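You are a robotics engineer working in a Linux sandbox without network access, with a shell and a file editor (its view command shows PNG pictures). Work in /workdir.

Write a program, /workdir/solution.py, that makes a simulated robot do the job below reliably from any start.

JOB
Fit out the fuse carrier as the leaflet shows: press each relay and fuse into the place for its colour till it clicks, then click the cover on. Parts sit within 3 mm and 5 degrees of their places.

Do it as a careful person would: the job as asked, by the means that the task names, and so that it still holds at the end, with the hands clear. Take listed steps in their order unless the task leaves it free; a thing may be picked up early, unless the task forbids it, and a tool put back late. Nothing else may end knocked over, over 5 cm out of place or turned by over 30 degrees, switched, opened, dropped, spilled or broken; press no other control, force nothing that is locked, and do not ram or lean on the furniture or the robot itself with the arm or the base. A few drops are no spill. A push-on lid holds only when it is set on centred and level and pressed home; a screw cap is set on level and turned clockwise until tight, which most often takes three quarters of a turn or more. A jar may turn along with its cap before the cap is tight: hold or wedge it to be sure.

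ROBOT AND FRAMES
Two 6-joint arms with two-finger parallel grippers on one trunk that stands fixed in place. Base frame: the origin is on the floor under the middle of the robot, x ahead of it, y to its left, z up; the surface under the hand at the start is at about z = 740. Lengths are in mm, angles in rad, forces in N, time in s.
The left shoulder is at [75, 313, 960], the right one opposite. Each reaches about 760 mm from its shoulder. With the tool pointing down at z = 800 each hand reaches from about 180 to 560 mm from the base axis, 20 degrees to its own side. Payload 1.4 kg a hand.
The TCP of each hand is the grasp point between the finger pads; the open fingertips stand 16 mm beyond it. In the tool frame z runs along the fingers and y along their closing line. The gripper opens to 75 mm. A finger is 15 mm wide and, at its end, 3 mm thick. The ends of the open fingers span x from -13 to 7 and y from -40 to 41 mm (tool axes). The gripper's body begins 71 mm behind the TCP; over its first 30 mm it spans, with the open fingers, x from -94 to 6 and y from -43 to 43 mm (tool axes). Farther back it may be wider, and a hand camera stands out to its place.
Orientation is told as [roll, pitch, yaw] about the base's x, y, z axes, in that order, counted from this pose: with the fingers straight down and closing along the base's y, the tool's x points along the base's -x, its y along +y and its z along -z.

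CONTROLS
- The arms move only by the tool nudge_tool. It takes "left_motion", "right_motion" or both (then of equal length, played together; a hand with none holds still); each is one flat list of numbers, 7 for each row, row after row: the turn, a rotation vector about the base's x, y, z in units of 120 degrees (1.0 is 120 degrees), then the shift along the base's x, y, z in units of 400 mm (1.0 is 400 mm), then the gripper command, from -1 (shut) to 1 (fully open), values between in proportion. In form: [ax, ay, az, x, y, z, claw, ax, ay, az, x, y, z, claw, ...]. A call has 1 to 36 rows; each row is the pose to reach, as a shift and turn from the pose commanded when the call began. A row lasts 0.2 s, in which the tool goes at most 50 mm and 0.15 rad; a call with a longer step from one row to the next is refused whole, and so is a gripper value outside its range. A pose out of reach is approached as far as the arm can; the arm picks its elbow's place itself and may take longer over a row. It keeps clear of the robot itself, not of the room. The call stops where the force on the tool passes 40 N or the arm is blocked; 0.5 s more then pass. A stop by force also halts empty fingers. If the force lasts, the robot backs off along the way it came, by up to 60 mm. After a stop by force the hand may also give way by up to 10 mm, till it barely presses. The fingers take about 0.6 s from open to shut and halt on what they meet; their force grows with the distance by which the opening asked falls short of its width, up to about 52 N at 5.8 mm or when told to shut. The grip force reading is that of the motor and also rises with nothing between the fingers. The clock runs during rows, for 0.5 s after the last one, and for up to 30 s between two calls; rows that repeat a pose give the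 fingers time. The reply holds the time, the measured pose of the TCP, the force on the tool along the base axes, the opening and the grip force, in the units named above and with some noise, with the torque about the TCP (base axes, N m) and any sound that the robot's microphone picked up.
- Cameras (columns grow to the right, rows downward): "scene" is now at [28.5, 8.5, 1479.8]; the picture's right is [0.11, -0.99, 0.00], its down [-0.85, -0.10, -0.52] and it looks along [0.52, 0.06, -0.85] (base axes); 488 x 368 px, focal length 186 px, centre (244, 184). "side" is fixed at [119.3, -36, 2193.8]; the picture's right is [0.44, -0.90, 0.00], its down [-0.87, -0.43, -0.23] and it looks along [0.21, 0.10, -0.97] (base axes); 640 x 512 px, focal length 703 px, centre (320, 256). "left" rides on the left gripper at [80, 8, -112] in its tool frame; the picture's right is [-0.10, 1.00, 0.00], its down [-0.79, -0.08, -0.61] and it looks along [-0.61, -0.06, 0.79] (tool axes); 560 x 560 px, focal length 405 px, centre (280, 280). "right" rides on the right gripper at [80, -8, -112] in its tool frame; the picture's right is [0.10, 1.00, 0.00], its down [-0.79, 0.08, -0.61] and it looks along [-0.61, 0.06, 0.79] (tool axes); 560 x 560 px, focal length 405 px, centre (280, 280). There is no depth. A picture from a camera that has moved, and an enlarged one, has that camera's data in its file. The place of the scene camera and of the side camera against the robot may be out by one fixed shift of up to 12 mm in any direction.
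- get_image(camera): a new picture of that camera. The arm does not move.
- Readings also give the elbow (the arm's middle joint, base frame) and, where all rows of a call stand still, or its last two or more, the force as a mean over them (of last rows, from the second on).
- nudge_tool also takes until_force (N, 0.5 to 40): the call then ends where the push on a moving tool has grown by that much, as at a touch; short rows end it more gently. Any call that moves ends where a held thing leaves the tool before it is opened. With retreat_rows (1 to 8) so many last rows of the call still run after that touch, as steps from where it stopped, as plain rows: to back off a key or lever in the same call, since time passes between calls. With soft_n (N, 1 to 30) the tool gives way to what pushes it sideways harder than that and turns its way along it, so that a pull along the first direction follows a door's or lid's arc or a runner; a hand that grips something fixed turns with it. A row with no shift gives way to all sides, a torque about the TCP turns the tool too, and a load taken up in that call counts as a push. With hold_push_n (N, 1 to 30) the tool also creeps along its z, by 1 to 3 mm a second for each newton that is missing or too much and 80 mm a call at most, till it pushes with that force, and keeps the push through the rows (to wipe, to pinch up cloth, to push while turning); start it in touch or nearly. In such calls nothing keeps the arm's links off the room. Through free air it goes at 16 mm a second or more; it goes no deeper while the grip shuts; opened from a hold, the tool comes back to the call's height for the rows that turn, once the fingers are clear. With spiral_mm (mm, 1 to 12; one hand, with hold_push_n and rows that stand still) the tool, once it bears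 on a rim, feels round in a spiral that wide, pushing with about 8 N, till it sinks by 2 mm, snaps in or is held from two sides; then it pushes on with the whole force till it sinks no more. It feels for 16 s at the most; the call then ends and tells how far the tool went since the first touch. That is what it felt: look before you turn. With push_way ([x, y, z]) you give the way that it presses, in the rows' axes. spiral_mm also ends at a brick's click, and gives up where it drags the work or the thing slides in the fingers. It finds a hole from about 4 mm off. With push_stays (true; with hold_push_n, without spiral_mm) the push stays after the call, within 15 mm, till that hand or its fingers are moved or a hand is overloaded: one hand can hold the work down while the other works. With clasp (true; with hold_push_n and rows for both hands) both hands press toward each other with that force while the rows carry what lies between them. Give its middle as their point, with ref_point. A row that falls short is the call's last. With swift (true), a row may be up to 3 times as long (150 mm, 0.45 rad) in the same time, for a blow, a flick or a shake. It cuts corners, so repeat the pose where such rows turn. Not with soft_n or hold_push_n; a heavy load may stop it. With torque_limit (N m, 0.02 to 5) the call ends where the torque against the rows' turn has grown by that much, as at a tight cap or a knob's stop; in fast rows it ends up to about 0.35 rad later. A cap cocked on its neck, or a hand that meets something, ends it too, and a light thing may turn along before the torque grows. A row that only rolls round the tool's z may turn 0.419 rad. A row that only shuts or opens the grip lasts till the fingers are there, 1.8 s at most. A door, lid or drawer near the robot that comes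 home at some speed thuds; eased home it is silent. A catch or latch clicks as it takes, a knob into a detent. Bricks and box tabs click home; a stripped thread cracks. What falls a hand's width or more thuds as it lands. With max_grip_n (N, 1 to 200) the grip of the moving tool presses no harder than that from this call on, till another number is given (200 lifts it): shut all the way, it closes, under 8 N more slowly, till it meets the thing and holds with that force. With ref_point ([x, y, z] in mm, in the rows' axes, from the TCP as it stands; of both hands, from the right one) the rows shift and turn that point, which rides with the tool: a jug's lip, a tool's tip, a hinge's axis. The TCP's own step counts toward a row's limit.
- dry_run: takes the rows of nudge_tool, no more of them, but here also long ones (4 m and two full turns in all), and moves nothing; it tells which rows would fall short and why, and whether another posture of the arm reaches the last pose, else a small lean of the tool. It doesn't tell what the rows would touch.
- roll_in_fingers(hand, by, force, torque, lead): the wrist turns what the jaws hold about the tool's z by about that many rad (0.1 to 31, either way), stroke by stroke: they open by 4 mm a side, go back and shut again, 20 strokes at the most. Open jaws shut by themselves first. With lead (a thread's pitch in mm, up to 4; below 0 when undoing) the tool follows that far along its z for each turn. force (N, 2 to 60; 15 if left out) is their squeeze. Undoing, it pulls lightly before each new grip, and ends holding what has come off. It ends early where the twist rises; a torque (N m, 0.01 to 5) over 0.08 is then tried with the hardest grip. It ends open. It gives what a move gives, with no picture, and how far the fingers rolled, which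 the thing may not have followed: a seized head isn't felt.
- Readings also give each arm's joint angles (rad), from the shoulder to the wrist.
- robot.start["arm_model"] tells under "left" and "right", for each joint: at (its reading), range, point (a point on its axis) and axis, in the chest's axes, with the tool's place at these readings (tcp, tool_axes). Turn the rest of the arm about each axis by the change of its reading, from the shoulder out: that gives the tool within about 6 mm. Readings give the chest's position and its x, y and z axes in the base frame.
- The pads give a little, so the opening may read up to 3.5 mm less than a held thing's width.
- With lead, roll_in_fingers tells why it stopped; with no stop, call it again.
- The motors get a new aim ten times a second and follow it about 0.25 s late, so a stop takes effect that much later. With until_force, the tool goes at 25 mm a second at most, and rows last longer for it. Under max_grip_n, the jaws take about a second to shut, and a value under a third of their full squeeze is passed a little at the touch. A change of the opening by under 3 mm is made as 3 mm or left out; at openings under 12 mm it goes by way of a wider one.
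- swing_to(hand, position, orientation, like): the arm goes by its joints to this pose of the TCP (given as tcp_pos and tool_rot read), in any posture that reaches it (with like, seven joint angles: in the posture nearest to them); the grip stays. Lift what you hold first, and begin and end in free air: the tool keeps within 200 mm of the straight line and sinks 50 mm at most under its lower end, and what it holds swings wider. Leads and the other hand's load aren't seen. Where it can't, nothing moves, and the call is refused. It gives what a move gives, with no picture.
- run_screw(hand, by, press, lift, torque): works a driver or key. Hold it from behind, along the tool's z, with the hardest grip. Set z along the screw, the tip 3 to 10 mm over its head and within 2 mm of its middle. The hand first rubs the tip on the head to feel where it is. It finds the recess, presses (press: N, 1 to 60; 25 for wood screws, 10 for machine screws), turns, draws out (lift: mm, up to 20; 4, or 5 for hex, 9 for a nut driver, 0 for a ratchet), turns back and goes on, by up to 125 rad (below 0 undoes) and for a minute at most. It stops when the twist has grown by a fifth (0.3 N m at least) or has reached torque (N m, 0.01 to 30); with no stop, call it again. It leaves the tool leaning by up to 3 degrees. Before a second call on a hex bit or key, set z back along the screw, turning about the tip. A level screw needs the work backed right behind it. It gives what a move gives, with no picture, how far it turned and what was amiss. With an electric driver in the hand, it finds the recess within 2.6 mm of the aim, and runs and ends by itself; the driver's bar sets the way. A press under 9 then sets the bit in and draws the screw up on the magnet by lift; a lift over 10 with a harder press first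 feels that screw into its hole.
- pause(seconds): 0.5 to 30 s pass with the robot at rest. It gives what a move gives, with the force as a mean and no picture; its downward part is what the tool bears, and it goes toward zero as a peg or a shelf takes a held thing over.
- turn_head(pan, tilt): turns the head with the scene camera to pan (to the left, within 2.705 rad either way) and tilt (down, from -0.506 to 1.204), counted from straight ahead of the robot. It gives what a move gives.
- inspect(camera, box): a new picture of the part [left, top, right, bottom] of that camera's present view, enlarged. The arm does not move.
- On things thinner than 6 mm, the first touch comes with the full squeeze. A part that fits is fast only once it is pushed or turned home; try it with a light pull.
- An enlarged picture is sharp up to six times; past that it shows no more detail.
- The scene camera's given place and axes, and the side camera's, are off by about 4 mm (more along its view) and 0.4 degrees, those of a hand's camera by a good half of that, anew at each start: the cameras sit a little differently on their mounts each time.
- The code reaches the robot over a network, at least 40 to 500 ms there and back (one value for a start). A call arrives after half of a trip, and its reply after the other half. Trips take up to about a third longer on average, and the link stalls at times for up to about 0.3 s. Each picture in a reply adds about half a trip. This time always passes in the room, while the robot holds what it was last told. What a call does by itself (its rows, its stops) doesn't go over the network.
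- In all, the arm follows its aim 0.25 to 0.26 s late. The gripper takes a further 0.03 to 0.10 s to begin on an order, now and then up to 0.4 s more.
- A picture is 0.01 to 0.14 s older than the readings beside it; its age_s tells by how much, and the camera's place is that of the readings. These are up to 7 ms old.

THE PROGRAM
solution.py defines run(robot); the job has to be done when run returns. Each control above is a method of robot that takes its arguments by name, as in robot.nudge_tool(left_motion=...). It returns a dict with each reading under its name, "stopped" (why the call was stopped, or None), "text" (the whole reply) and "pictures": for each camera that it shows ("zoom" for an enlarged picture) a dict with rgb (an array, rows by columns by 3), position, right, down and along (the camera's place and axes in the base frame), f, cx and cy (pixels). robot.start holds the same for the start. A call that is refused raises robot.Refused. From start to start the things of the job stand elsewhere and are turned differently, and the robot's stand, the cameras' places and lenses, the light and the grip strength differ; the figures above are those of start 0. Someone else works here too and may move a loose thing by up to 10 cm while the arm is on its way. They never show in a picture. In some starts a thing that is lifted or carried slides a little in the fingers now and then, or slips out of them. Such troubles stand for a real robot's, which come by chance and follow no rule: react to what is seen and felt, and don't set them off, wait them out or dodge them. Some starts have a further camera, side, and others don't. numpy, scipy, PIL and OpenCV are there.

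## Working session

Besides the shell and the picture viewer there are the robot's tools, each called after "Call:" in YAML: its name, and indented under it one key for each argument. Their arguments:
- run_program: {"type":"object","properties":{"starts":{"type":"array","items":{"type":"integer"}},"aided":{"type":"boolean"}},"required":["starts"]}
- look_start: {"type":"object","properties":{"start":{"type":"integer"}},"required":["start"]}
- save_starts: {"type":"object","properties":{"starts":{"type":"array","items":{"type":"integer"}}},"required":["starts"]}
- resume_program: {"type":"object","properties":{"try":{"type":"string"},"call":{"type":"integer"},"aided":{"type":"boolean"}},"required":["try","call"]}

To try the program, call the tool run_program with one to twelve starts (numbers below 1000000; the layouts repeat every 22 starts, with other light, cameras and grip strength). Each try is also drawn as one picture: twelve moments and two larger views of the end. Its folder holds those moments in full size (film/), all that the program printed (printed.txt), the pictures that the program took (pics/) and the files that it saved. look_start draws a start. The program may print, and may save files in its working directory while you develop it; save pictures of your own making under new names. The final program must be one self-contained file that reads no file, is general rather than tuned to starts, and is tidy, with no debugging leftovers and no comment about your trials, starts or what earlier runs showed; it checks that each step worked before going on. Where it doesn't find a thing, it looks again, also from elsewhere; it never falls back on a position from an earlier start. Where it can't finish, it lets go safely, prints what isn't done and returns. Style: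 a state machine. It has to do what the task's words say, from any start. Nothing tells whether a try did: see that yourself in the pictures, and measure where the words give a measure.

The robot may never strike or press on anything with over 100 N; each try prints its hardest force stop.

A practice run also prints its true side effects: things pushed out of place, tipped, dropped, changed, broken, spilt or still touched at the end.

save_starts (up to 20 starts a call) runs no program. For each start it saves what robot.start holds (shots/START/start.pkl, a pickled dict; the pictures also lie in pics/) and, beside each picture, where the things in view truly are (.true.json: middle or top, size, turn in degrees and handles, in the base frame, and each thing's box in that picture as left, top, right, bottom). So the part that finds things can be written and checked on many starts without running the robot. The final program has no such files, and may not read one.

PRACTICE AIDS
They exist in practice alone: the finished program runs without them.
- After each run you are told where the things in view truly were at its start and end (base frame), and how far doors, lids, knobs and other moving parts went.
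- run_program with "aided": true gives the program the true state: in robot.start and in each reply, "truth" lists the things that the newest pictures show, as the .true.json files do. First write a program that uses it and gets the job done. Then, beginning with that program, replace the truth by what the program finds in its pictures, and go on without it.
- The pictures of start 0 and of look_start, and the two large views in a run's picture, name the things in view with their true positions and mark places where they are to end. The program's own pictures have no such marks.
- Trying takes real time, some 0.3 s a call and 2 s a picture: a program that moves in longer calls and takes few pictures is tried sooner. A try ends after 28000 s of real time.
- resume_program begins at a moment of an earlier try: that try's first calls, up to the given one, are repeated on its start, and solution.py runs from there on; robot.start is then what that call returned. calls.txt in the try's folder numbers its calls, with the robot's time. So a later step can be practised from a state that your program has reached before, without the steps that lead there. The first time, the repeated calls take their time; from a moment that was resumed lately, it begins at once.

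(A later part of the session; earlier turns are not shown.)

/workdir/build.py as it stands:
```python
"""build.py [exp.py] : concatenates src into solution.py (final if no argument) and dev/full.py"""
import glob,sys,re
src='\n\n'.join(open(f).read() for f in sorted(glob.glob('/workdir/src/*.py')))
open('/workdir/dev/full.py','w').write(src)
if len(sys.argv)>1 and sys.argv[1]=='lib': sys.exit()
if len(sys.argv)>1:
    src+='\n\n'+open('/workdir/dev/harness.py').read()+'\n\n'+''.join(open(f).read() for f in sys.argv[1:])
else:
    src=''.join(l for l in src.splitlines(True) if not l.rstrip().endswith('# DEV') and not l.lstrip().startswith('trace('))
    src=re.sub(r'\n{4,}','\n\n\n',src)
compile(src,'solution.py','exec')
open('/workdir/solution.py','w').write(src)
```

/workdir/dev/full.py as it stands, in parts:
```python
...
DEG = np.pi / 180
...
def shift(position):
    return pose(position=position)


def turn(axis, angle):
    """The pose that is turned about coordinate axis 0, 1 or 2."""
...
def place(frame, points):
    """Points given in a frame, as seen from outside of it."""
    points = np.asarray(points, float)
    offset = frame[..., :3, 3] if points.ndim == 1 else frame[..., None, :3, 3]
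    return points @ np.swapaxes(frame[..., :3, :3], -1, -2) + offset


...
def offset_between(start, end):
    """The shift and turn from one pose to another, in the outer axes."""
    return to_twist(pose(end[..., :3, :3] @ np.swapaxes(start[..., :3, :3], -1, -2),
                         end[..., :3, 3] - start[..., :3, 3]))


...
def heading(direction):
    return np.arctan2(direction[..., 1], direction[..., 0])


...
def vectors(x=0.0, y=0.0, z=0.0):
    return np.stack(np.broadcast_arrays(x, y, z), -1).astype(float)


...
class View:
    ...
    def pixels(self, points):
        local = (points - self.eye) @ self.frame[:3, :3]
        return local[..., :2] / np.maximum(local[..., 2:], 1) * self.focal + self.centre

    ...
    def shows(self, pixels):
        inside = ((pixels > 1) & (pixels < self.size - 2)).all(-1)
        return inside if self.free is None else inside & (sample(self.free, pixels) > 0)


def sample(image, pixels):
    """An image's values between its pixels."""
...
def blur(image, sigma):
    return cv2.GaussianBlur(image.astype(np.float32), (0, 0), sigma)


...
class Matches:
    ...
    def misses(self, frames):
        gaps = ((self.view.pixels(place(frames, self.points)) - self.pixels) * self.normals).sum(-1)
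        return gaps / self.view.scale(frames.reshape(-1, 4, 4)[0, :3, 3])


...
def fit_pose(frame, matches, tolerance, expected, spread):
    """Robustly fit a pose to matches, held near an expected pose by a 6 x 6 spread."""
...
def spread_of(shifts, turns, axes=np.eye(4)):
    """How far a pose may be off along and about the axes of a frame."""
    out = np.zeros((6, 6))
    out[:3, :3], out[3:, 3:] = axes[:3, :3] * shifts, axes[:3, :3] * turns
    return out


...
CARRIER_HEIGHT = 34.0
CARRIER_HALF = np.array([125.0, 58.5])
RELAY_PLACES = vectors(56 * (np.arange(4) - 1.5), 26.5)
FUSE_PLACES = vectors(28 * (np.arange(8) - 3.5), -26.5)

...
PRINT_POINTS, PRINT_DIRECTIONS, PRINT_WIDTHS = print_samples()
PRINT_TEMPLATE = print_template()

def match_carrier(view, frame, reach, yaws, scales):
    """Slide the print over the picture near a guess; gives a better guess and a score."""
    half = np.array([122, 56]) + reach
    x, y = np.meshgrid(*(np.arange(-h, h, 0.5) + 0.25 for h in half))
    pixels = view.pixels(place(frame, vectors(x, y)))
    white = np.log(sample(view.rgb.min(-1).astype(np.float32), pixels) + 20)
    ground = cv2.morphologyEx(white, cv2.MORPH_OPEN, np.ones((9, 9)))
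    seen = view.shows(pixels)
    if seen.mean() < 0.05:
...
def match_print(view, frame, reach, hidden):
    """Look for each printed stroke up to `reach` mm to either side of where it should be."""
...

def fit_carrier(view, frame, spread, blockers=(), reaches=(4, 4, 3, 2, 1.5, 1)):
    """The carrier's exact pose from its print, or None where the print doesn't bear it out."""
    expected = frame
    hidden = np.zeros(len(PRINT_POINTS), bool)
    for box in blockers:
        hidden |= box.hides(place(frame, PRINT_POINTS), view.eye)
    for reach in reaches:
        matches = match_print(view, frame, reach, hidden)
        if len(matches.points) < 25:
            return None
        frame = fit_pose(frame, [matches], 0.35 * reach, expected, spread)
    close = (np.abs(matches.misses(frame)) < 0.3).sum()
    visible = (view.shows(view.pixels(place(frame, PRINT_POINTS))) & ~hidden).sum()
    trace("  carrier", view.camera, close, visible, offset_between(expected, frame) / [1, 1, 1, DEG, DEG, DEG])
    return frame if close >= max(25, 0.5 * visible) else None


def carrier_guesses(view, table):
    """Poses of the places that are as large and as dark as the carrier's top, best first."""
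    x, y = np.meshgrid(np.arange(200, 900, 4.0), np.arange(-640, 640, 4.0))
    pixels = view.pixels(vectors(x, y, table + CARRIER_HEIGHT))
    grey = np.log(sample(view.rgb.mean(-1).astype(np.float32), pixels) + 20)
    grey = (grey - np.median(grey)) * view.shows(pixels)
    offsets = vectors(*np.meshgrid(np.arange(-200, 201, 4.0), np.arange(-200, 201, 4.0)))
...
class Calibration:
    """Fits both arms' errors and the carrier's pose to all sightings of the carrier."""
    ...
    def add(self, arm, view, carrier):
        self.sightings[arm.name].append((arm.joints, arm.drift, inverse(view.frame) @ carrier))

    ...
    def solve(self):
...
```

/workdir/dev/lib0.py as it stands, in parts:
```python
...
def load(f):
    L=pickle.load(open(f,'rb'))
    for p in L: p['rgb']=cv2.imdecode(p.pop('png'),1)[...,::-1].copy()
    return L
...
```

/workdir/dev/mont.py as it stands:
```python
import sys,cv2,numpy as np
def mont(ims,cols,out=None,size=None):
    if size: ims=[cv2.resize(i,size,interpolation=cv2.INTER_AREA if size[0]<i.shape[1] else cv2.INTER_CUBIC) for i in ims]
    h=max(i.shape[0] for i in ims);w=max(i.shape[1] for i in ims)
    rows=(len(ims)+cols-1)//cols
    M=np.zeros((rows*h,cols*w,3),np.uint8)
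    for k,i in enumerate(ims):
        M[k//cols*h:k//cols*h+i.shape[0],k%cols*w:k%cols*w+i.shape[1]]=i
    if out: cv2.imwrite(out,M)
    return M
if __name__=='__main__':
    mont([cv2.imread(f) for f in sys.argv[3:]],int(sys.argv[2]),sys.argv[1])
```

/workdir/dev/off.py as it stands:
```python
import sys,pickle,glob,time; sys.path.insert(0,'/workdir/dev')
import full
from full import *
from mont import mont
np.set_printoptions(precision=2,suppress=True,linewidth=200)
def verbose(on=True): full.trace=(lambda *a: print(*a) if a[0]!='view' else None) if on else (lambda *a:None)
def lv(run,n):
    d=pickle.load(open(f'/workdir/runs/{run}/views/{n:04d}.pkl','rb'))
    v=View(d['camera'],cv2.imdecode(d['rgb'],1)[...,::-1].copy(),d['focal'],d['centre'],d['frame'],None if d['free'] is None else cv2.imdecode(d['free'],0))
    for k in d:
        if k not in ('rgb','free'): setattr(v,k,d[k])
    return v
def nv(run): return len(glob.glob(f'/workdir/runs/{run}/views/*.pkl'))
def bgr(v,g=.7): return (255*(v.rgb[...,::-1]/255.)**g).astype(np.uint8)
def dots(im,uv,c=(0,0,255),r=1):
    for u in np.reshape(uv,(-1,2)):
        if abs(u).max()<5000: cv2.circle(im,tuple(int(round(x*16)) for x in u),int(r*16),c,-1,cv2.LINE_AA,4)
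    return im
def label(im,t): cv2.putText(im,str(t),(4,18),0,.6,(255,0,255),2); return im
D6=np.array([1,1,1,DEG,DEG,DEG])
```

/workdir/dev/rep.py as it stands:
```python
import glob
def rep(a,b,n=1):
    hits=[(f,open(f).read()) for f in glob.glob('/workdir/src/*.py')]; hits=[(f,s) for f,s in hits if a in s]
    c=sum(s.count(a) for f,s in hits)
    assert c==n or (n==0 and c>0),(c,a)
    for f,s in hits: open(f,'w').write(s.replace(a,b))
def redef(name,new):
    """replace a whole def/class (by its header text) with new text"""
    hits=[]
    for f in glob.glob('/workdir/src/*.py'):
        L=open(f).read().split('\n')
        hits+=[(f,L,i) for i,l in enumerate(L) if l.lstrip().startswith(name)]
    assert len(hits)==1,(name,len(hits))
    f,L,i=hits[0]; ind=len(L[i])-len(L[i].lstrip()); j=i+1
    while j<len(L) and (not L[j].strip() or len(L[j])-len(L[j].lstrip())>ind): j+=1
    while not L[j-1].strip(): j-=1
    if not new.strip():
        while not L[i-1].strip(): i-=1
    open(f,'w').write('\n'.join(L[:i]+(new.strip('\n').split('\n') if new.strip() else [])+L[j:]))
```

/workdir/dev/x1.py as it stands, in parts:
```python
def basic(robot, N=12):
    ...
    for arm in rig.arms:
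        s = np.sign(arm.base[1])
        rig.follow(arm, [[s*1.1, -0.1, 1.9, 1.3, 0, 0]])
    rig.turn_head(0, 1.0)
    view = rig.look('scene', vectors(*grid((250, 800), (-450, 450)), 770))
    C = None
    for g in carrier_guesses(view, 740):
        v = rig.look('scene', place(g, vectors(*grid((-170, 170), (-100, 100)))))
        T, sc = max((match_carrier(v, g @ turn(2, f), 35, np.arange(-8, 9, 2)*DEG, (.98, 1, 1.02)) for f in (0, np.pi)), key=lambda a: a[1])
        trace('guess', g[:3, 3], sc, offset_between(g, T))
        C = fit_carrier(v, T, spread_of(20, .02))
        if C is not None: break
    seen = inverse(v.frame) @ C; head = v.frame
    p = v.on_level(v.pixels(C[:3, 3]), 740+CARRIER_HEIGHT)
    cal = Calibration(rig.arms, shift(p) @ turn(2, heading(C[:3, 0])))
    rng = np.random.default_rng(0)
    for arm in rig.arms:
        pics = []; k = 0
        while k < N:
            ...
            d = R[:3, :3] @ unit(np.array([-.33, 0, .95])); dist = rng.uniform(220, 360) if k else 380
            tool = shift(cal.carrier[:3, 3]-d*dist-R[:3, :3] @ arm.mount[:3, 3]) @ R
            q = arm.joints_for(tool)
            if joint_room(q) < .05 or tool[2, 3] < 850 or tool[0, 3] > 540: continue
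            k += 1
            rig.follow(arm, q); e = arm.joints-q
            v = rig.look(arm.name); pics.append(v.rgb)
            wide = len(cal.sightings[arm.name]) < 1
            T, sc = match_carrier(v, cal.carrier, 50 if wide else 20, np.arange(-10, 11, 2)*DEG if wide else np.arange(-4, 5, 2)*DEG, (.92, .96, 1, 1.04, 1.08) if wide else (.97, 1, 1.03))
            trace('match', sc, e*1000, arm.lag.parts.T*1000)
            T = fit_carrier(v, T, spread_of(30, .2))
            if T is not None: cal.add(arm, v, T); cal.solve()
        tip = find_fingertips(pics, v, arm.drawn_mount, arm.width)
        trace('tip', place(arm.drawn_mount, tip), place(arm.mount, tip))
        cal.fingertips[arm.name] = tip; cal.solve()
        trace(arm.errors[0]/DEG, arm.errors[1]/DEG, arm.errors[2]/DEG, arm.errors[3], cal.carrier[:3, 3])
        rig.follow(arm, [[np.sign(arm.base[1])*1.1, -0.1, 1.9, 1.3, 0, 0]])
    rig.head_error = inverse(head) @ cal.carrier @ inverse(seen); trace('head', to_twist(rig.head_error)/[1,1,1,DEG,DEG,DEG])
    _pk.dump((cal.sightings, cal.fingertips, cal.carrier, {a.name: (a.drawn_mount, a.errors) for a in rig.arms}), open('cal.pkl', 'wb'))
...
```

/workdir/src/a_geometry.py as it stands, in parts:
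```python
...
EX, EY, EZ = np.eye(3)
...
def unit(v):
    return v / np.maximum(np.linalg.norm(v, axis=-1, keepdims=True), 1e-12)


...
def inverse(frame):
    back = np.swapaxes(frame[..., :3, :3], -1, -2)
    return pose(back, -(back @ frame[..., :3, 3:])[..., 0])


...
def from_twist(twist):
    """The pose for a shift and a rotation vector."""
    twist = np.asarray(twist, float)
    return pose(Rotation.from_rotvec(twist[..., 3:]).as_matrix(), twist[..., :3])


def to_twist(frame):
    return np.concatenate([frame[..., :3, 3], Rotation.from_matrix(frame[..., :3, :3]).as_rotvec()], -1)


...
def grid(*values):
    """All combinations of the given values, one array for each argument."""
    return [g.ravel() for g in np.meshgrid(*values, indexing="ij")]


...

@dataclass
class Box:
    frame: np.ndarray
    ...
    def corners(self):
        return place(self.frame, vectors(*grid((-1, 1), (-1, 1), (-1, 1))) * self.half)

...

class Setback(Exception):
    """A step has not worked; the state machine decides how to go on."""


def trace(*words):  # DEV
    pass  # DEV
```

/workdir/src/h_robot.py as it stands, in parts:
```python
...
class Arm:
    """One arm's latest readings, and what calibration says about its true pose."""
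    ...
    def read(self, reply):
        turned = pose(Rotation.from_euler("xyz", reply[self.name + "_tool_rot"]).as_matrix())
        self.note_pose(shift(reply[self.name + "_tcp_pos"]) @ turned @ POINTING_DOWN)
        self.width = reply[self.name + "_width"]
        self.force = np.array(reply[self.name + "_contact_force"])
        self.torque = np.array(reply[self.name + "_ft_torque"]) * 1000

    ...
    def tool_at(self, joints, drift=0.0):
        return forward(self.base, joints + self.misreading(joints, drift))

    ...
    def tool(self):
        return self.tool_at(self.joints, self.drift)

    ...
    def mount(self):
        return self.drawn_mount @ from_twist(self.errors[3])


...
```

Call:
run_program:
  starts: [0]
  aided: true

```text
start 0: the program crashed; ended at 12 s after 9 calls; force stops 0; side effects: none; picture: runs/011_start0/film.png
truly, at the start (base frame, mm): blade fuse middle [445.0, 295.0, 751.0], turned 104.0 degrees; blade fuse middle [477.0, 526.0, 744.0], turned 159.0 degrees; blade fuse middle [332.0, 5.0, 744.0], turned 164.0 degrees; blade fuse middle [349.0, 92.0, 744.0], turned -167.0 degrees; blade fuse middle [269.0, 159.0, 744.0], turned -129.0 degrees; blade fuse middle [545.0, 375.0, 744.0], turned -118.0 degrees; blade fuse middle [594.0, 163.0, 744.0], turned 179.0 degrees; blade fuse middle [502.0, 310.0, 750.0], turned 17.0 degrees; relay middle [464.0, -360.0, 752.0], turned 56.0 degrees; relay middle [549.0, -68.0, 752.0], turned 77.0 degrees; relay middle [381.0, -81.0, 752.0], turned -24.0 degrees; relay middle [617.0, 99.0, 752.0], turned 123.0 degrees; fuse cover middle [733.0, -187.0, 773.0], turned 15.0 degrees; fuse rack middle [380.0, 396.0, 750.0], turned -76.0 degrees; relay rack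 middle [487.0, -164.0, 750.0], turned -76.0 degrees
truly, at the end (base frame, mm): blade fuse middle [445.0, 295.0, 751.0], turned 104.0 degrees; blade fuse middle [477.0, 526.0, 744.0], turned 159.0 degrees; blade fuse middle [332.0, 5.0, 744.0], turned 164.0 degrees; blade fuse middle [349.0, 92.0, 744.0], turned -167.0 degrees; blade fuse middle [269.0, 159.0, 744.0], turned -129.0 degrees; blade fuse middle [545.0, 375.0, 744.0], turned -118.0 degrees; blade fuse middle [594.0, 163.0, 744.0], turned 179.0 degrees; blade fuse middle [502.0, 310.0, 750.0], turned 17.0 degrees; relay middle [464.0, -360.0, 752.0], turned 56.0 degrees; relay middle [549.0, -68.0, 752.0], turned 77.0 degrees; relay middle [381.0, -81.0, 752.0], turned -24.0 degrees; relay middle [617.0, 99.0, 752.0], turned 123.0 degrees; fuse cover middle [733.0, -187.0, 773.0], turned 15.0 degrees; fuse rack middle [380.0, 396.0, 750.0], turned -76.0 degrees
Traceback (most recent call last):
  File "solution.py", line 823, in run
    rig, cal = basic(robot, 10)
               ~~~~~^^^^^^^^^^^
  File "solution.py", line 777, in basic
    seen = inverse(v.frame) @ C; head = v.frame
           ~~~~~~~~~~~~~~~~~^~~
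ValueError: matmul: Input operand 1 does not have enough dimensions (has 0, gufunc core with signature (n?,k),(k,m?)->(n?,m?) requires 1)
```

```bash
cd /workdir && grep -v -E "carrier (left|right)|match" runs/011_start0/log.txt | cut -c1-260
```

```text
c7 v2 7s guess [ 780. -588. 774.] -0.42 [ 4.57 -14.48 -14.44 0. 0. 0.07]
c8 v3 8s guess [ 772. -548. 774.] -0.51 [-51.89 -21.73 13.87 -0. 0. -3. ]
c9 v4 9s guess [ 812. -564. 774.] -0.53 [-1.36 44.14 13.87 0. 0. 0.14]
```

```bash
cd /workdir && python3 - <<'E'
import sys; sys.path.insert(0,'dev')
from off import *
ims=[]
for r in ('011_start0','008_start8','008_start14','008_start3'):
    v=lv(r,1); im=bgr(v)
    for g in carrier_guesses(v,740): dots(im,v.pixels(g[:3,3]),r=4); print(r,g[:3,3])
    ims.append(im)
mont(ims,2,'v/m1.png')
E
```

```text
011_start0 [ 780. -588.  774.]
011_start0 [ 772. -548.  774.]
011_start0 [ 812. -564.  774.]
008_start8 [ 792. -104.  774.]
008_start8 [520. -36. 774.]
008_start8 [ 488. -120.  774.]
008_start14 [ 492. -120.  774.]
008_start14 [ 756. -204.  774.]
008_start14 [492. -80. 774.]
008_start3 [ 784. -600.  774.]
008_start3 [ 784. -560.  774.]
008_start3 [ 824. -592.  774.]
```

View /workdir/v/m1.png

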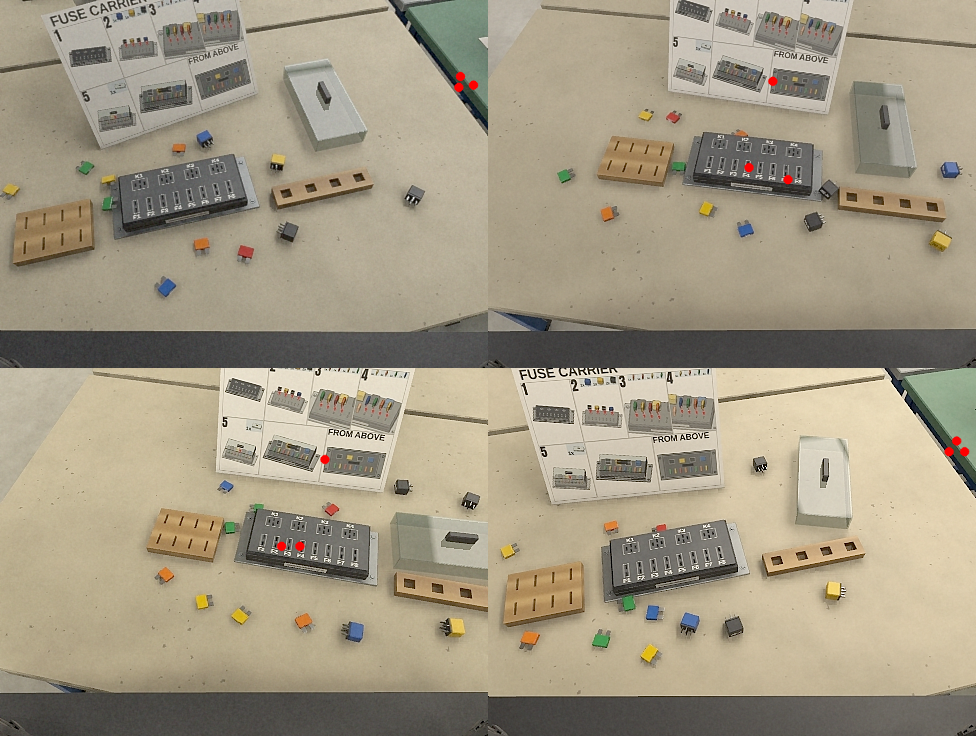

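```bash
cd /workdir && python3 - <<'E'
import sys; sys.path.insert(0,'dev')
from rep import *
redef('def carrier_guesses','''
def carrier_guesses(view, table):
    """Poses of the places that are dark and full of fine white print, best first."""
    x, y = np.meshgrid(np.arange(200, 900, 2.0), np.arange(-640, 640, 2.0))
    pixels = view.pixels(vectors(x, y, table + CARRIER_HEIGHT))
    grey = np.log(sample(view.rgb.max(-1).astype(np.float32), pixels) + 20)
    ground = cv2.morphologyEx(grey, cv2.MORPH_OPEN, np.ones((5, 5)))
    seen = view.shows(pixels)
    dark = np.clip((np.median(grey[seen]) - ground) / 0.25 - 1, 0, 1) * seen
    printed = (dark * np.minimum(blur((grey - ground) * dark, 5), 0.06))[::2, ::2]
    x, y = x[::2, ::2], y[::2, ::2]
    offsets = vectors(*np.meshgrid(np.arange(-140, 141, 4.0), np.arange(-140, 141, 4.0)))
    yaws = np.arange(-180, 0, 3) * DEG
    tops = [(abs(place(turn(2, -yaw), offsets)[..., :2]) < CARRIER_HALF).all(-1) for yaw in yaws]
    scores = np.array([cv2.filter2D(printed, -1, top / top.sum(), borderType=cv2.BORDER_CONSTANT) for top in tops])
    for _ in range(4):
        k, row, column = np.unravel_index(scores.argmax(), scores.shape)
        yield shift((x[row, column], y[row, column], table + CARRIER_HEIGHT)) @ turn(2, yaws[k])
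        scores[:, np.hypot(x - x[row, column], y - y[row, column]) < 60] = -np.inf
''')
E
python3 build.py dev/x1.py dev/x3.py; python3 - <<'E'
import sys; sys.path.insert(0,'/workdir/dev')
from off import *
for r in ('011_start0','008_start8','008_start14','008_start3'):
    v=lv(r,1)
    g=next(carrier_guesses(v,740)); T,sc=match_carrier(v,g,35,np.arange(-8, 9, 2)*DEG, (.98, 1, 1.02)); print(r,g[:3,3],heading(g[:3,0])/DEG,sc,offset_between(g,T)/D6)
E
```

```text
011_start0 [452. 140. 774.] -75.0 0.4813571572303772 [11.9  -4.59 13.87  0.   -0.   -0.  ]
008_start8 [520. -44. 774.] -99.0 0.47035109996795654 [17.75 -5.49 13.87 -0.   -0.   -0.  ]
008_start14 [ 484. -136.  774.] -102.0 0.5069319605827332 [22.   -5.94 13.87 -0.    0.   -0.  ]
008_start3 [448. 128. 774.] -75.0 0.48170408606529236 [23.15 -0.41 13.87  0.   -0.   -2.  ]
```

Call:
run_program:
  starts: [0]
  aided: true

```text
start 0: the program ran to its end; ended at 351 s after 177 calls; force stops 0; side effects: none; picture: runs/012_start0/film.png
truly, at the start (base frame, mm): blade fuse middle [445.0, 295.0, 751.0], turned 104.0 degrees; blade fuse middle [477.0, 526.0, 744.0], turned 159.0 degrees; blade fuse middle [332.0, 5.0, 744.0], turned 164.0 degrees; blade fuse middle [349.0, 92.0, 744.0], turned -167.0 degrees; blade fuse middle [269.0, 159.0, 744.0], turned -129.0 degrees; blade fuse middle [545.0, 375.0, 744.0], turned -118.0 degrees; blade fuse middle [594.0, 163.0, 744.0], turned 179.0 degrees; blade fuse middle [502.0, 310.0, 750.0], turned 17.0 degrees; relay middle [464.0, -360.0, 752.0], turned 56.0 degrees; relay middle [549.0, -68.0, 752.0], turned 77.0 degrees; relay middle [381.0, -81.0, 752.0], turned -24.0 degrees; relay middle [617.0, 99.0, 752.0], turned 123.0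 degrees; fuse cover middle [733.0, -187.0, 773.0], turned 15.0 degrees; fuse rack middle [380.0, 396.0, 750.0], turned -76.0 degrees; relay rack middle [487.0, -164.0, 750.0], turned -76.0 degrees
truly, at the end (base frame, mm): blade fuse middle [445.0, 295.0, 751.0], turned 104.0 degrees; blade fuse middle [477.0, 526.0, 744.0], turned 159.0 degrees; blade fuse middle [332.0, 5.0, 744.0], turned 164.0 degrees; blade fuse middle [349.0, 92.0, 744.0], turned -167.0 degrees; blade fuse middle [269.0, 159.0, 744.0], turned -129.0 degrees; blade fuse middle [545.0, 375.0, 744.0], turned -118.0 degrees; blade fuse middle [594.0, 163.0, 744.0], turned 179.0 degrees; blade fuse middle [502.0, 310.0, 750.0], turned 17.0 degrees; relay middle [464.0, -360.0, 752.0], turned 56.0 degrees; relay middle [549.0, -68.0, 752.0], turned 77.0 degrees; relay middle [381.0, -81.0, 752.0], turned -24.0 degrees; relay middle [617.0, 99.0, 752.0], turned 123.0 degrees; fuse cover middle [733.0, -187.0, 773.0], turned 15.0 degrees; fuse rack middle [380.0, 396.0, 750.0], turned -76.0 degrees
```

```bash
cd /workdir && grep -v -E "carrier (left|right)|match" runs/012_start0/log.txt | cut -c1-260
```

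```text
c7 v2 5s guess [452. 144. 774.] 0.51 [11.97 -8.79 13.88 -0. 0. -0. ]
c7 v2 5s   carrier scene 459 484 [ 2. 0.44 -3.32 0.02 0.18 -0.75]
c27 v12 25s tip [ 9.2 3.88 12.61] [ 6.13 0.8 15.77]
c27 v12 25s [-1.9 -0.08 0.18 -0.75 4.08 2.64] [ 0. -0.19 0.22 0.24 -0.12 0. ] [-0.17 -0.02 0. 0.01 -0.03 -0.04] [-3.56 0.42 3.63 -0. 0. -0. ] [459.11 195.02 779.6 ]
c48 v22 47s tip [ 5.85 -1. 18.14] [ 6.81 0.42 14.64]
c48 v22 47s [-0.14 0.16 -0.19 -0.8 0.5 0.22] [-0. 0.35 0.13 0.55 0.2 -0. ] [-0.12 -0.03 -0. -0.02 -0.02 -0.04] [ 1.35 1.74 -3.02 0. -0. -0. ] [460.71 198.5 778.15]
c49 v22 49s head [-61.9 10.06 2.71 0.18 -0.07 -0.15]
c65 v37 57s look fuse [ 0.51 -0.41 -0.76]
c67 v38 59s look fuse [-0.59 -0.26 -0.76]
c69 v39 62s look fuse [-0.01 0.13 -0.99]
c71 v40 64s look fuse [ 0.58 0.64 -0.51]
c73 v41 67s look fuse [-0.07 -0.83 -0.55]
c75 v42 71s look fuse [ 0.55 0.16 -0.82]
c77 v43 73s look fuse [-0.02 -0.42 -0.91]
c79 v44 76s look corner [ 0.25 -0.04 -0.97]
c81 v45 79s look corner [ 0.08 -0.73 -0.68]
c83 v46 82s look corner [-0.17 0.66 -0.73]
c85 v47 84s look corner [ 0.49 0.69 -0.54]
c91 v47 89s settle 1.68 [[ 1.9 0.2 0.5 -0.3 -0.5] [-0.3 -0.1 -0.3 0.1 0.1] [ 2.3 0.4 -0.3 -0.7 0. ]] [[ 0.88 4.75 -2.39 0.23 -1.04 0.73] [ 1.76 7.83 5.97 5.07 1.52 2.72]]
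c97 v47 93s settle 1.03 [[-2.3 0.2 0.5 0.9 -1. ] [-0.1 0.8 -0.6 0.2 0.4] [ 0.4 -1.1 3.1 -1.2 -3. ]] [[ -2.51 9.05 -10.54 2.99 -1.66 -1.92] [ 1.36 8.53 10.05 4.94 1.55 2.42]]
c103 v47 97s settle 1.93 [[-0.7 -0.9 -0.5 0.4 1. ] [ 0.5 0.4 0. -0.3 0. ] [ 0.1 -1. -0.6 -0.5 0.7]] [[ 2.4 3.25 -5.12 0.2 1.98 3.19] [ 1.75 8.26 8.74 5.81 1.89 3.83]]
c109 v47 101s settle 1.85 [[-0.8 -0.7 0. 0.5 0.5] [-0.8 0.4 0.6 0.6 0.7] [-1.1 -2. -0.4 0.1 0.3]] [[-1.39 2.98 -5.92 2.86 -0.84 2.34] [ 2.1 8.25 7.95 6. 1.18 3.7 ]]
c115 v47 105s settle 1.62 [[-0.1 -0.6 1.2 0.9 0.4] [ 0.3 0.4 -0.5 -0.4 0.2] [ 1.2 -1.7 1.9 0. -1.2]] [[-3.36 5.55 -7.37 3.45 2.32 -2.67] [ 1.75 8.35 9.34 5.97 2.79 3.39]]
c121 v47 109s settle 1.65 [[-1. -0.9 -0.3 0.5 0.6] [-0.6 0.1 0. -0.6 -0.2] [-1.9 -0.8 -1.1 0.5 1. ]] [[-0.28 2.49 -5.06 0.92 1.03 -3.71] [ 1.91 8.23 10.37 8.18 2.61 4.55]]
c127 v47 113s settle 1.82 [[-1.7 -1.4 -1.1 0.7 0.5] [-0.1 -0.2 -0. -0.1 -0.3] [-0.9 0.2 0.3 0.2 -0. ]] [[ 0.36 3.06 -5.14 2.55 0.9 -1.57] [ 1.94 8.25 9.12 8.08 2.8 4.3 ]]
c133 v47 117s settle 1.55 [[-0.6 0.2 -0.6 -0.1 0.2] [-0. 0.3 0.3 0.2 -0.2] [ 0.3 -0.1 -0.2 0.4 0.3]] [[ 2.38 4.69 -7.41 5.73 -2.61 -1.53] [ 2.02 8.32 9.14 7.95 2.54 4.31]]
c136 v48 122s look relay [ 0.41 -0.44 -0.8 ]
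c138 v49 124s look relay [-0.2 0.71 -0.68]
c140 v50 126s look relay [ 0.47 0.32 -0.82]
c142 v51 128s look relay [-0.15 0.09 -0.98]
c144 v52 131s look relay [ 0.42 0.83 -0.36]
c146 v53 134s look relay [ 0.83 -0.07 -0.55]
c148 v54 139s look relay [-0.57 0.36 -0.74]
c150 v55 141s look relay2 [ 0.25 0.13 -0.96]
c152 v56 144s look relay2 [ 0.71 -0.29 -0.65]
c154 v57 147s look relay2 [ 0.01 0.82 -0.57]
c156 v58 149s look relay2 [ 0.64 0.51 -0.58]
c158 v59 154s look relay2 [-0.13 0.46 -0.88]
c160 v60 155s look corner [-0.22 0.72 -0.66]
c162 v61 158s look corner [ 0.75 0.17 -0.65]
c164 v62 160s look corner [ 0.1 0.13 -0.99]
c166 v63 164s look corner [ 0.42 0.82 -0.4 ]
c168 v64 166s look cover [ 0.83 -0.39 -0.39]
c170 v65 169s look cover [ 0.54 0.35 -0.76]
c172 v66 173s look cover [ 0.57 0.76 -0.32]
c174 v67 176s look cover [ 0.89 0.12 -0.44]
c176 v68 178s look cover [ 0.5 -0.22 -0.84]
```

```bash
cd /workdir && grep -E "carrier (left|right)|match" runs/012_start0/log.txt | cut -c1-90 | awk 'NR<8 || (NR>20 && NR<26)'; python3 - <<'E'
import sys; sys.path.insert(0,'/workdir/dev')
from off import *
r='012_start0'
S,F,C,A=pickle.load(open(f'runs/{r}/cal.pkl','rb'))
ims=[]
for n in (2,3,13):
    v=lv(r,n); im=bgr(v); dots(im,v.pixels(place(C,PRINT_POINTS)))
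    for t in v.truth: dots(im,v.pixels(np.array(t['centre'])),(255,0,255),3)
    ims.append(im)
mont(ims,3,'v/m1.png')
E
```

```text
c9 v3 8s match 0.39 [-1.53 5.89 -1.12 -0.15 4.61 -0.07] [[ 2.65 -3.39 -1.97 -0.78 -0.1 2.3
c9 v3 8s   carrier left 350 455 [ 2.38 -2.69 -5.03 -4.28 1.38 -0.88]
c11 v4 10s match -0.49 [10.01 1.29 -5.39 2.51 0.51 19.46] [[ -3.94 -4.19 1.32 -2.16 -0.48 
c11 v4 10s   carrier left 52 461 [ 2.39 -7.74 -5.65 -3.19 -1.44 -0.56]
c13 v5 11s match -0.10 [ -0.25 -14.82 11.01 -5.09 -5.12 -8.7 ] [[-3.78 7.3 -7.43 1.33 2.68
c13 v5 11s   carrier left 348 462 [ 1.4 -0.19 -0.24 -0.97 -0.57 0.25]
c15 v6 13s match 0.53 [ -2.13 2.97 -0.12 -2.35 4.59 -11.96] [[-2.47 5.71 -7.37 2.6 -0.1 -1
c30 v13 30s match 0.37 [ 7.29 4.48 -0.25 -2.99 -2.07 12.4 ] [[ 1.59 0.56 -2.97 7.61 -0.72 
c30 v13 30s   carrier right 325 484 [ 2.12 3.27 -2.6 -0.09 -0.09 -0.98]
c32 v14 31s match 0.41 [ 1.62 0.19 -0.85 1.4 -2.13 -3.32] [[ 0.46 0.46 -2.66 6.82 0.54 0.5
c32 v14 32s   carrier right 341 472 [ 0.64 0.46 -1.09 0.18 -0.31 -0.13]
c34 v15 33s match 0.43 [ 1.62 6.96 -4.52 7.91 -5.13 5.16] [[-0.47 -3.34 -0.46 1.73 3.41 -2
```

View /workdir/v/m1.png

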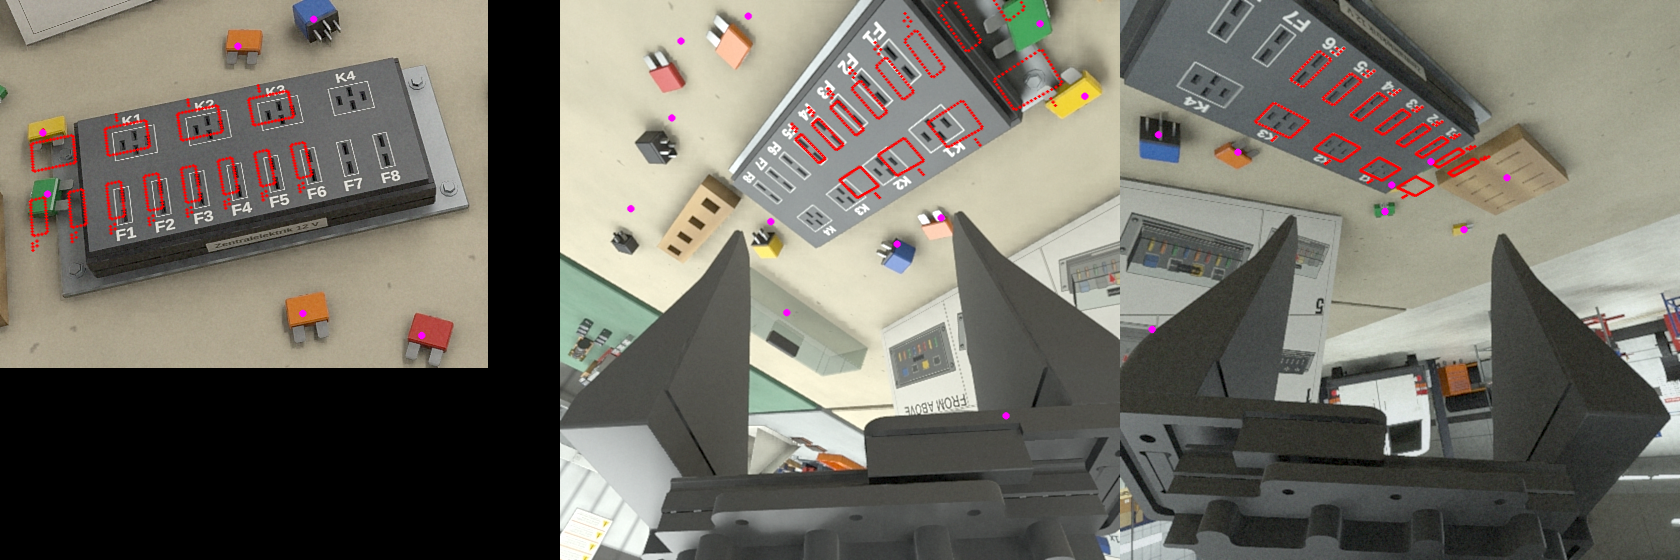

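```bash
cd /workdir && python3 - <<'E'
import sys; sys.path.insert(0,'dev')
from rep import *
redef('def match_carrier','''
def match_carrier(view, frame, reach):
    """Slide the print over the picture, up to `reach` mm from a guess; gives a better guess."""
    half = np.array([122, 56]) + reach
    x, y = np.meshgrid(*(np.arange(-h, h, 0.5) + 0.25 for h in half))
    pixels = view.pixels(place(frame, vectors(x, y)))
    white = np.log(sample(view.rgb.min(-1).astype(np.float32), pixels) + 20)
    ridges = np.minimum(white - cv2.morphologyEx(white, cv2.MORPH_OPEN, np.ones((9, 9))), 0.45)
    seen = view.shows(pixels)
    layers = np.dstack([ridges * seen, seen]).astype(np.float32)
    layers = blur(cv2.resize(layers, tuple(2 * half), interpolation=cv2.INTER_AREA), 1)
    template = PRINT_TEMPLATE - PRINT_TEMPLATE.mean()
    steps = np.arange(-(reach // 10), reach // 10 + 1)
    best = (-np.inf, None, None)
    for yaw, scale in itertools.product(2 * DEG * steps, 1 + 0.015 * steps[steps % 2 == 0]):
        linear = turn(2, yaw)[:2, :2] * scale
        warp = np.column_stack([linear, half - 0.5 - linear @ (half - 0.5)])
        ridges, shown = cv2.split(cv2.warpAffine(
            layers, warp, tuple(2 * half), flags=cv2.INTER_LINEAR | cv2.WARP_INVERSE_MAP))
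        agreement, energy, expected = (
            cv2.matchTemplate(a, b, cv2.TM_CCORR)
            for a, b in ((ridges, template), (ridges ** 2, np.ones_like(template)), (shown, template ** 2)))
        _, top, _, corner = cv2.minMaxLoc(agreement / np.sqrt((energy + 5) * (expected + 20)))
        if top > best[0]:
            best = (top, linear, linear @ (np.array(corner) - reach))
    points = PRINT_POINTS[::5]
    found = view.pixels(place(frame, vectors(*(points[:, :2] @ best[1].T + best[2]).T)))

    def errors(twist):
        return np.r_[(view.pixels(place(frame @ from_twist(twist), points)) - found).ravel(), twist[3:5] * 150]

    return frame @ from_twist(least_squares(errors, np.zeros(6)).x)
''')
redef('def fit_carrier','''
def fit_carrier(view, frame, spread, blockers=(), reaches=(4, 4, 3, 2, 1.5, 1)):
    """The carrier's exact pose from its print, or None where the print doesn't bear it out."""
    def support(candidate):
        return (np.abs(match_print(view, candidate, 1, hidden).misses(candidate)) < 0.3).sum()

    expected = frame
    hidden = hidden_by(blockers, place(frame, PRINT_POINTS), view.eye)
    for reach in reaches:
        matches = match_print(view, frame, reach, hidden)
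        if len(matches.points) < 25:
            return None
        frame = fit_pose(frame, [matches], 0.35 * reach, expected, spread)
    visible = (view.shows(view.pixels(place(frame, PRINT_POINTS))) & ~hidden).sum()
    trace("  carrier", view.camera, support(frame), visible, offset_between(expected, frame) / [1, 1, 1, DEG, DEG, DEG])
    if support(frame) < max(25, 0.4 * visible):
        return None
    if not blockers:   # the print repeats, so the fit may be a whole relay's place out
        rival = max((frame @ shift(EX * way * RELAY_PITCH) for way in (-1, 1)), key=support)
        if support(rival) > 1.05 * support(frame):
            return fit_pose(rival, [match_print(view, rival, 1, hidden)], 0.35, rival, spread)
    return frame
''')
rep("RELAY_PLACES = vectors(56 * (np.arange(4) - 1.5), 26.5)\nFUSE_PLACES = vectors(28 * (np.arange(8) - 3.5), -26.5)","RELAY_PITCH, FUSE_PITCH = 56.0, 28.0\nRELAY_PLACES = vectors(RELAY_PITCH * (np.arange(4) - 1.5), 26.5)\nFUSE_PLACES = vectors(FUSE_PITCH * (np.arange(8) - 3.5), -26.5)")
s=open('src/a_geometry.py').read()
i=s.index('@dataclass\nclass Box'); j=s.index('class Setback')
s=s[:i]+'''def corners(xs, ys, zs):
    return vectors(*grid(xs, ys, zs))


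CUBE = corners((-1, 1), (-1, 1), (-1, 1))
COMPASS = unit(np.delete(corners((-1, 0, 1), (-1, 0, 1), (-1, 0, 1)), 13, axis=0))


@dataclass
class Solid:
    """A convex body: its corners, and the planes that bound it."""
    corners: np.ndarray
    normals: np.ndarray
    levels: np.ndarray

    @staticmethod
    def around(points):
        hull = ConvexHull(points)
        normals = unit(np.unique(np.vstack([hull.equations[:, :3], COMPASS]).round(4) + 0.0, axis=0))
        return Solid(points[hull.vertices], normals, (points @ normals.T).max(0))

    @staticmethod
    def block(half_x, half_y, low, high):
        return Solid.around(corners((-half_x, half_x), (-half_y, half_y), (low, high)))

    def at(self, frame):
        normals = self.normals @ frame[:3, :3].T
        return Solid(place(frame, self.corners), normals, self.levels + normals @ frame[:3, 3])

    def distance(self, points):
        """Signed distance of points, a little short near edges."""
        return (points @ self.normals.T - self.levels).max(-1)

    def hides(self, points, eye, margin=0.0):
        """Whether the body, grown by a margin, lies between the eye and each point."""
        rates = (points - eye) @ self.normals.T + 1e-9
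        times = (self.levels + margin - self.normals @ eye) / rates
        return np.where(rates < 0, times, 0).max(-1) < np.where(rates > 0, times, 1).min(-1)


def hidden_by(solids, points, eye, margin=1.0):
    hidden = np.zeros(points.shape[:-1], bool)
    for solid in solids:
        hidden |= solid.hides(points, eye, margin)
    return hidden


def clearance(solids, points, most=40.0):
    """Distance of each point from the nearest body, up to a most."""
    flat = points.reshape(-1, 3)
    out = np.full(len(flat), float(most))
    low, high = flat.min(0, initial=np.inf), flat.max(0, initial=-np.inf)
    for solid in solids:
        start, end = solid.corners.min(0) - most, solid.corners.max(0) + most
        if (start < high).all() and (end > low).all():
            near = np.flatnonzero(flat[:, 2] < end[2])
            near = near[((flat[near] > start) & (flat[near] < end)).all(1)]
            out[near] = np.minimum(out[near], solid.distance(flat[near]))
    return out.reshape(points.shape[:-1])


'''+s[j:]
open('src/a_geometry.py','w').write(s)
s=open('dev/x1.py').read()
s=s.replace('''        T, sc = max((match_carrier(v, g @ turn(2, f), 35, np.arange(-8, 9, 2)*DEG, (.98, 1, 1.02)) for f in (0, np.pi)), key=lambda a: a[1])
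        trace('guess', g[:3, 3], sc, offset_between(g, T))
''','''        T = match_carrier(v, g, 40)
''')
i=s.index("            T, sc = match_carrier(v, cal"); j=s.index("            T = fit_carrier(v, T, spread_of(30")
s=s[:i]+"            T = match_carrier(v, cal.carrier, 60 if len(cal.sightings[arm.name]) < 3 else 20)\n"+s[j:]
open('dev/x1.py','w').write(s)
E
python3 build.py lib; python3 - <<'E'
import sys; sys.path.insert(0,'/workdir/dev')
from off import *
r='012_start0'
S,F,C,A=pickle.load(open(f'runs/{r}/cal.pkl','rb'))
st=pickle.load(open('shots/0/start.pkl','rb'))
arms=[Arm(n,st) for n in ('left','right')]
cal=Calibration(arms,shift((455,140,774))@turn(2,heading(C[:3,0])))
out=[]
full.trace=lambda *a: out.append((a[2],a[3]))
for n in range(3,23):
    v=lv(r,n); a=arms[v.camera=='right']; a.joints=v.arms[a.name]['joints']; a.drift=v.arms[a.name]['drift']; v.frame=a.tool@a.mount
    t=time.time(); T=fit_carrier(v,match_carrier(v,cal.carrier,60 if len(cal.sightings[a.name])<3 else 20),spread_of(30,.2))
    if T is not None: cal.add(a,v,T); cal.solve()
print([(int(a),int(b)) for a,b in out])
for a in arms: print(a.errors[0]/DEG,a.errors[3],place(a.mount,F[a.name]))
print(cal.carrier[:3,3]); cal.fingertips=F; cal.solve(); print(cal.carrier[:3,3])
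for a in arms:
    print(a.errors[0]/DEG,a.errors[3],place(a.mount,F[a.name]))
    print(np.array([to_twist(inverse(cal.carrier)@a.tool_at(j,d)@a.mount@s)/D6 for j,d,s in cal.sightings[a.name]]).std(0))
# rewrite the frames of the stored views with this calibration
v=lv(r,2); T=fit_carrier(v,match_carrier(v,cal.carrier,30),spread_of(20,.02)); head=cal.carrier@inverse(inverse(v.frame)@T)
for n in range(1,nv(r)+1):
    f=f'runs/{r}/views/{n:04d}.pkl'; d=pickle.load(open(f,'rb'))
    if d['camera']=='scene': d['frame']=head
    else:
        a=arms[d['camera']=='right']; e=d['arms'][a.name]; e['tool']=a.tool_at(e['joints'],e['drift']); e['mount']=a.mount; d['frame']=e['tool']@a.mount
    pickle.dump(d,open(f,'wb'))
mont([label(bgr(lv(r,n)),n) for n in (37,38,39,40,41,42,48,49,50,51,52,53,54,55,56,57,58,59)],6,'v/m1.png',(330,330))
E
```

```text
[(350, 455), (440, 484), (430, 484), (419, 484), (429, 484), (446, 484), (471, 484), (459, 470), (317, 326), (379, 407), (433, 474), (363, 374), (429, 446), (350, 358), (403, 417), (301, 316), (384, 484), (436, 484), (304, 314), (330, 350)]
[-1.31  0.23  0.01 -0.84  4.07  2.31] [-3.01  0.06  5.15 -0.    0.    0.  ] [ 6.12  0.61 16.53]
[-0.18  0.25 -0.25 -0.84  0.49  0.18] [ 1.54  1.6  -2.42  0.   -0.   -0.  ] [ 6.83  0.27 15.62]
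[475.5  144.52 777.63]
[474.08 145.01 779.14]
[-1.27  0.03  0.08 -0.73  4.07  2.38] [-3.71  0.42  3.68 -0.    0.    0.  ] [ 6.66  0.19 15.07]
[0.41 0.34 0.22 0.1  0.1  0.05]
[-0.03  0.09 -0.29 -0.66  0.47  0.28] [ 1.33  1.88 -2.95  0.01 -0.   -0.  ] [ 6.94  0.08 15.04]
[0.29 0.38 0.77 0.07 0.02 0.1 ]
```

View /workdir/v/m1.png

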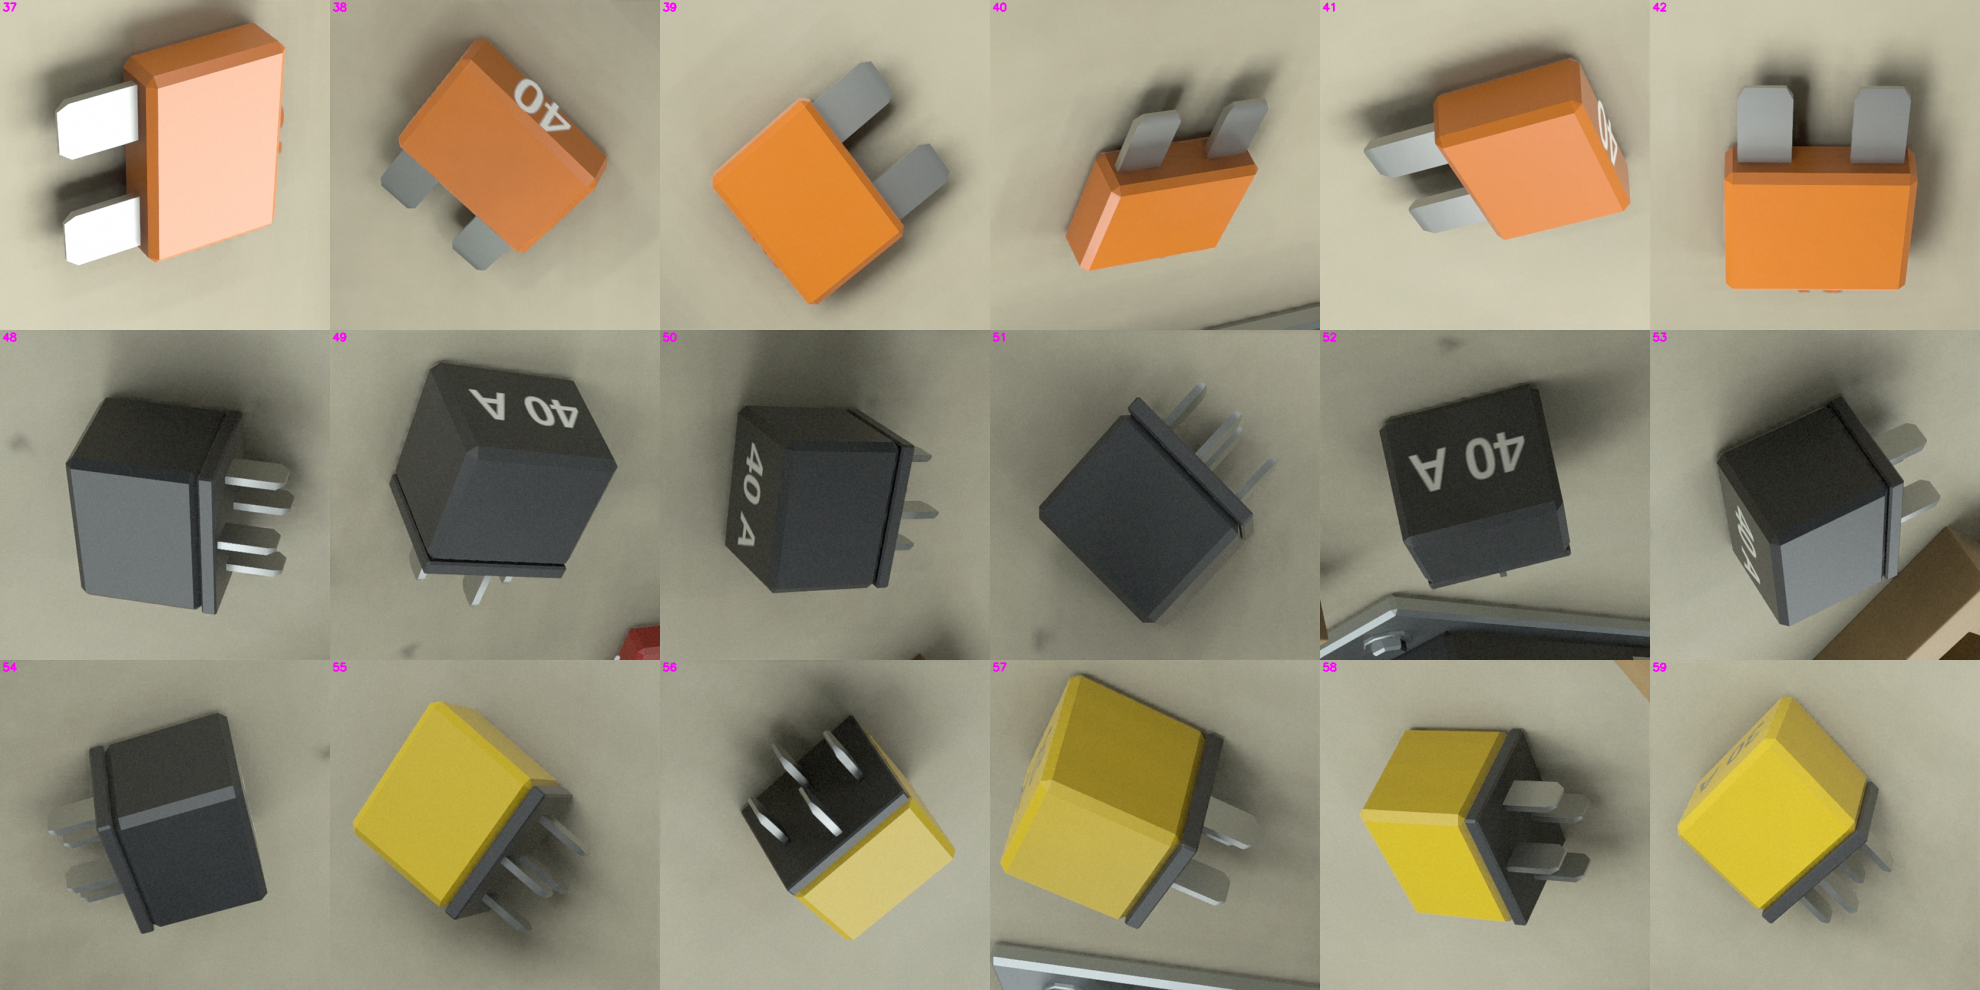

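```bash
cd /workdir && python3 - <<'E'
import sys; sys.path.insert(0,'/workdir/dev')
from off import *
r='012_start0'
mont([label(bgr(lv(r,n),.55),n) for n in (44,45,47,60,61,63,36,64,65,66,67,68)],4,'v/m1.png',(480,480))
E
```

```text
(no output)
```

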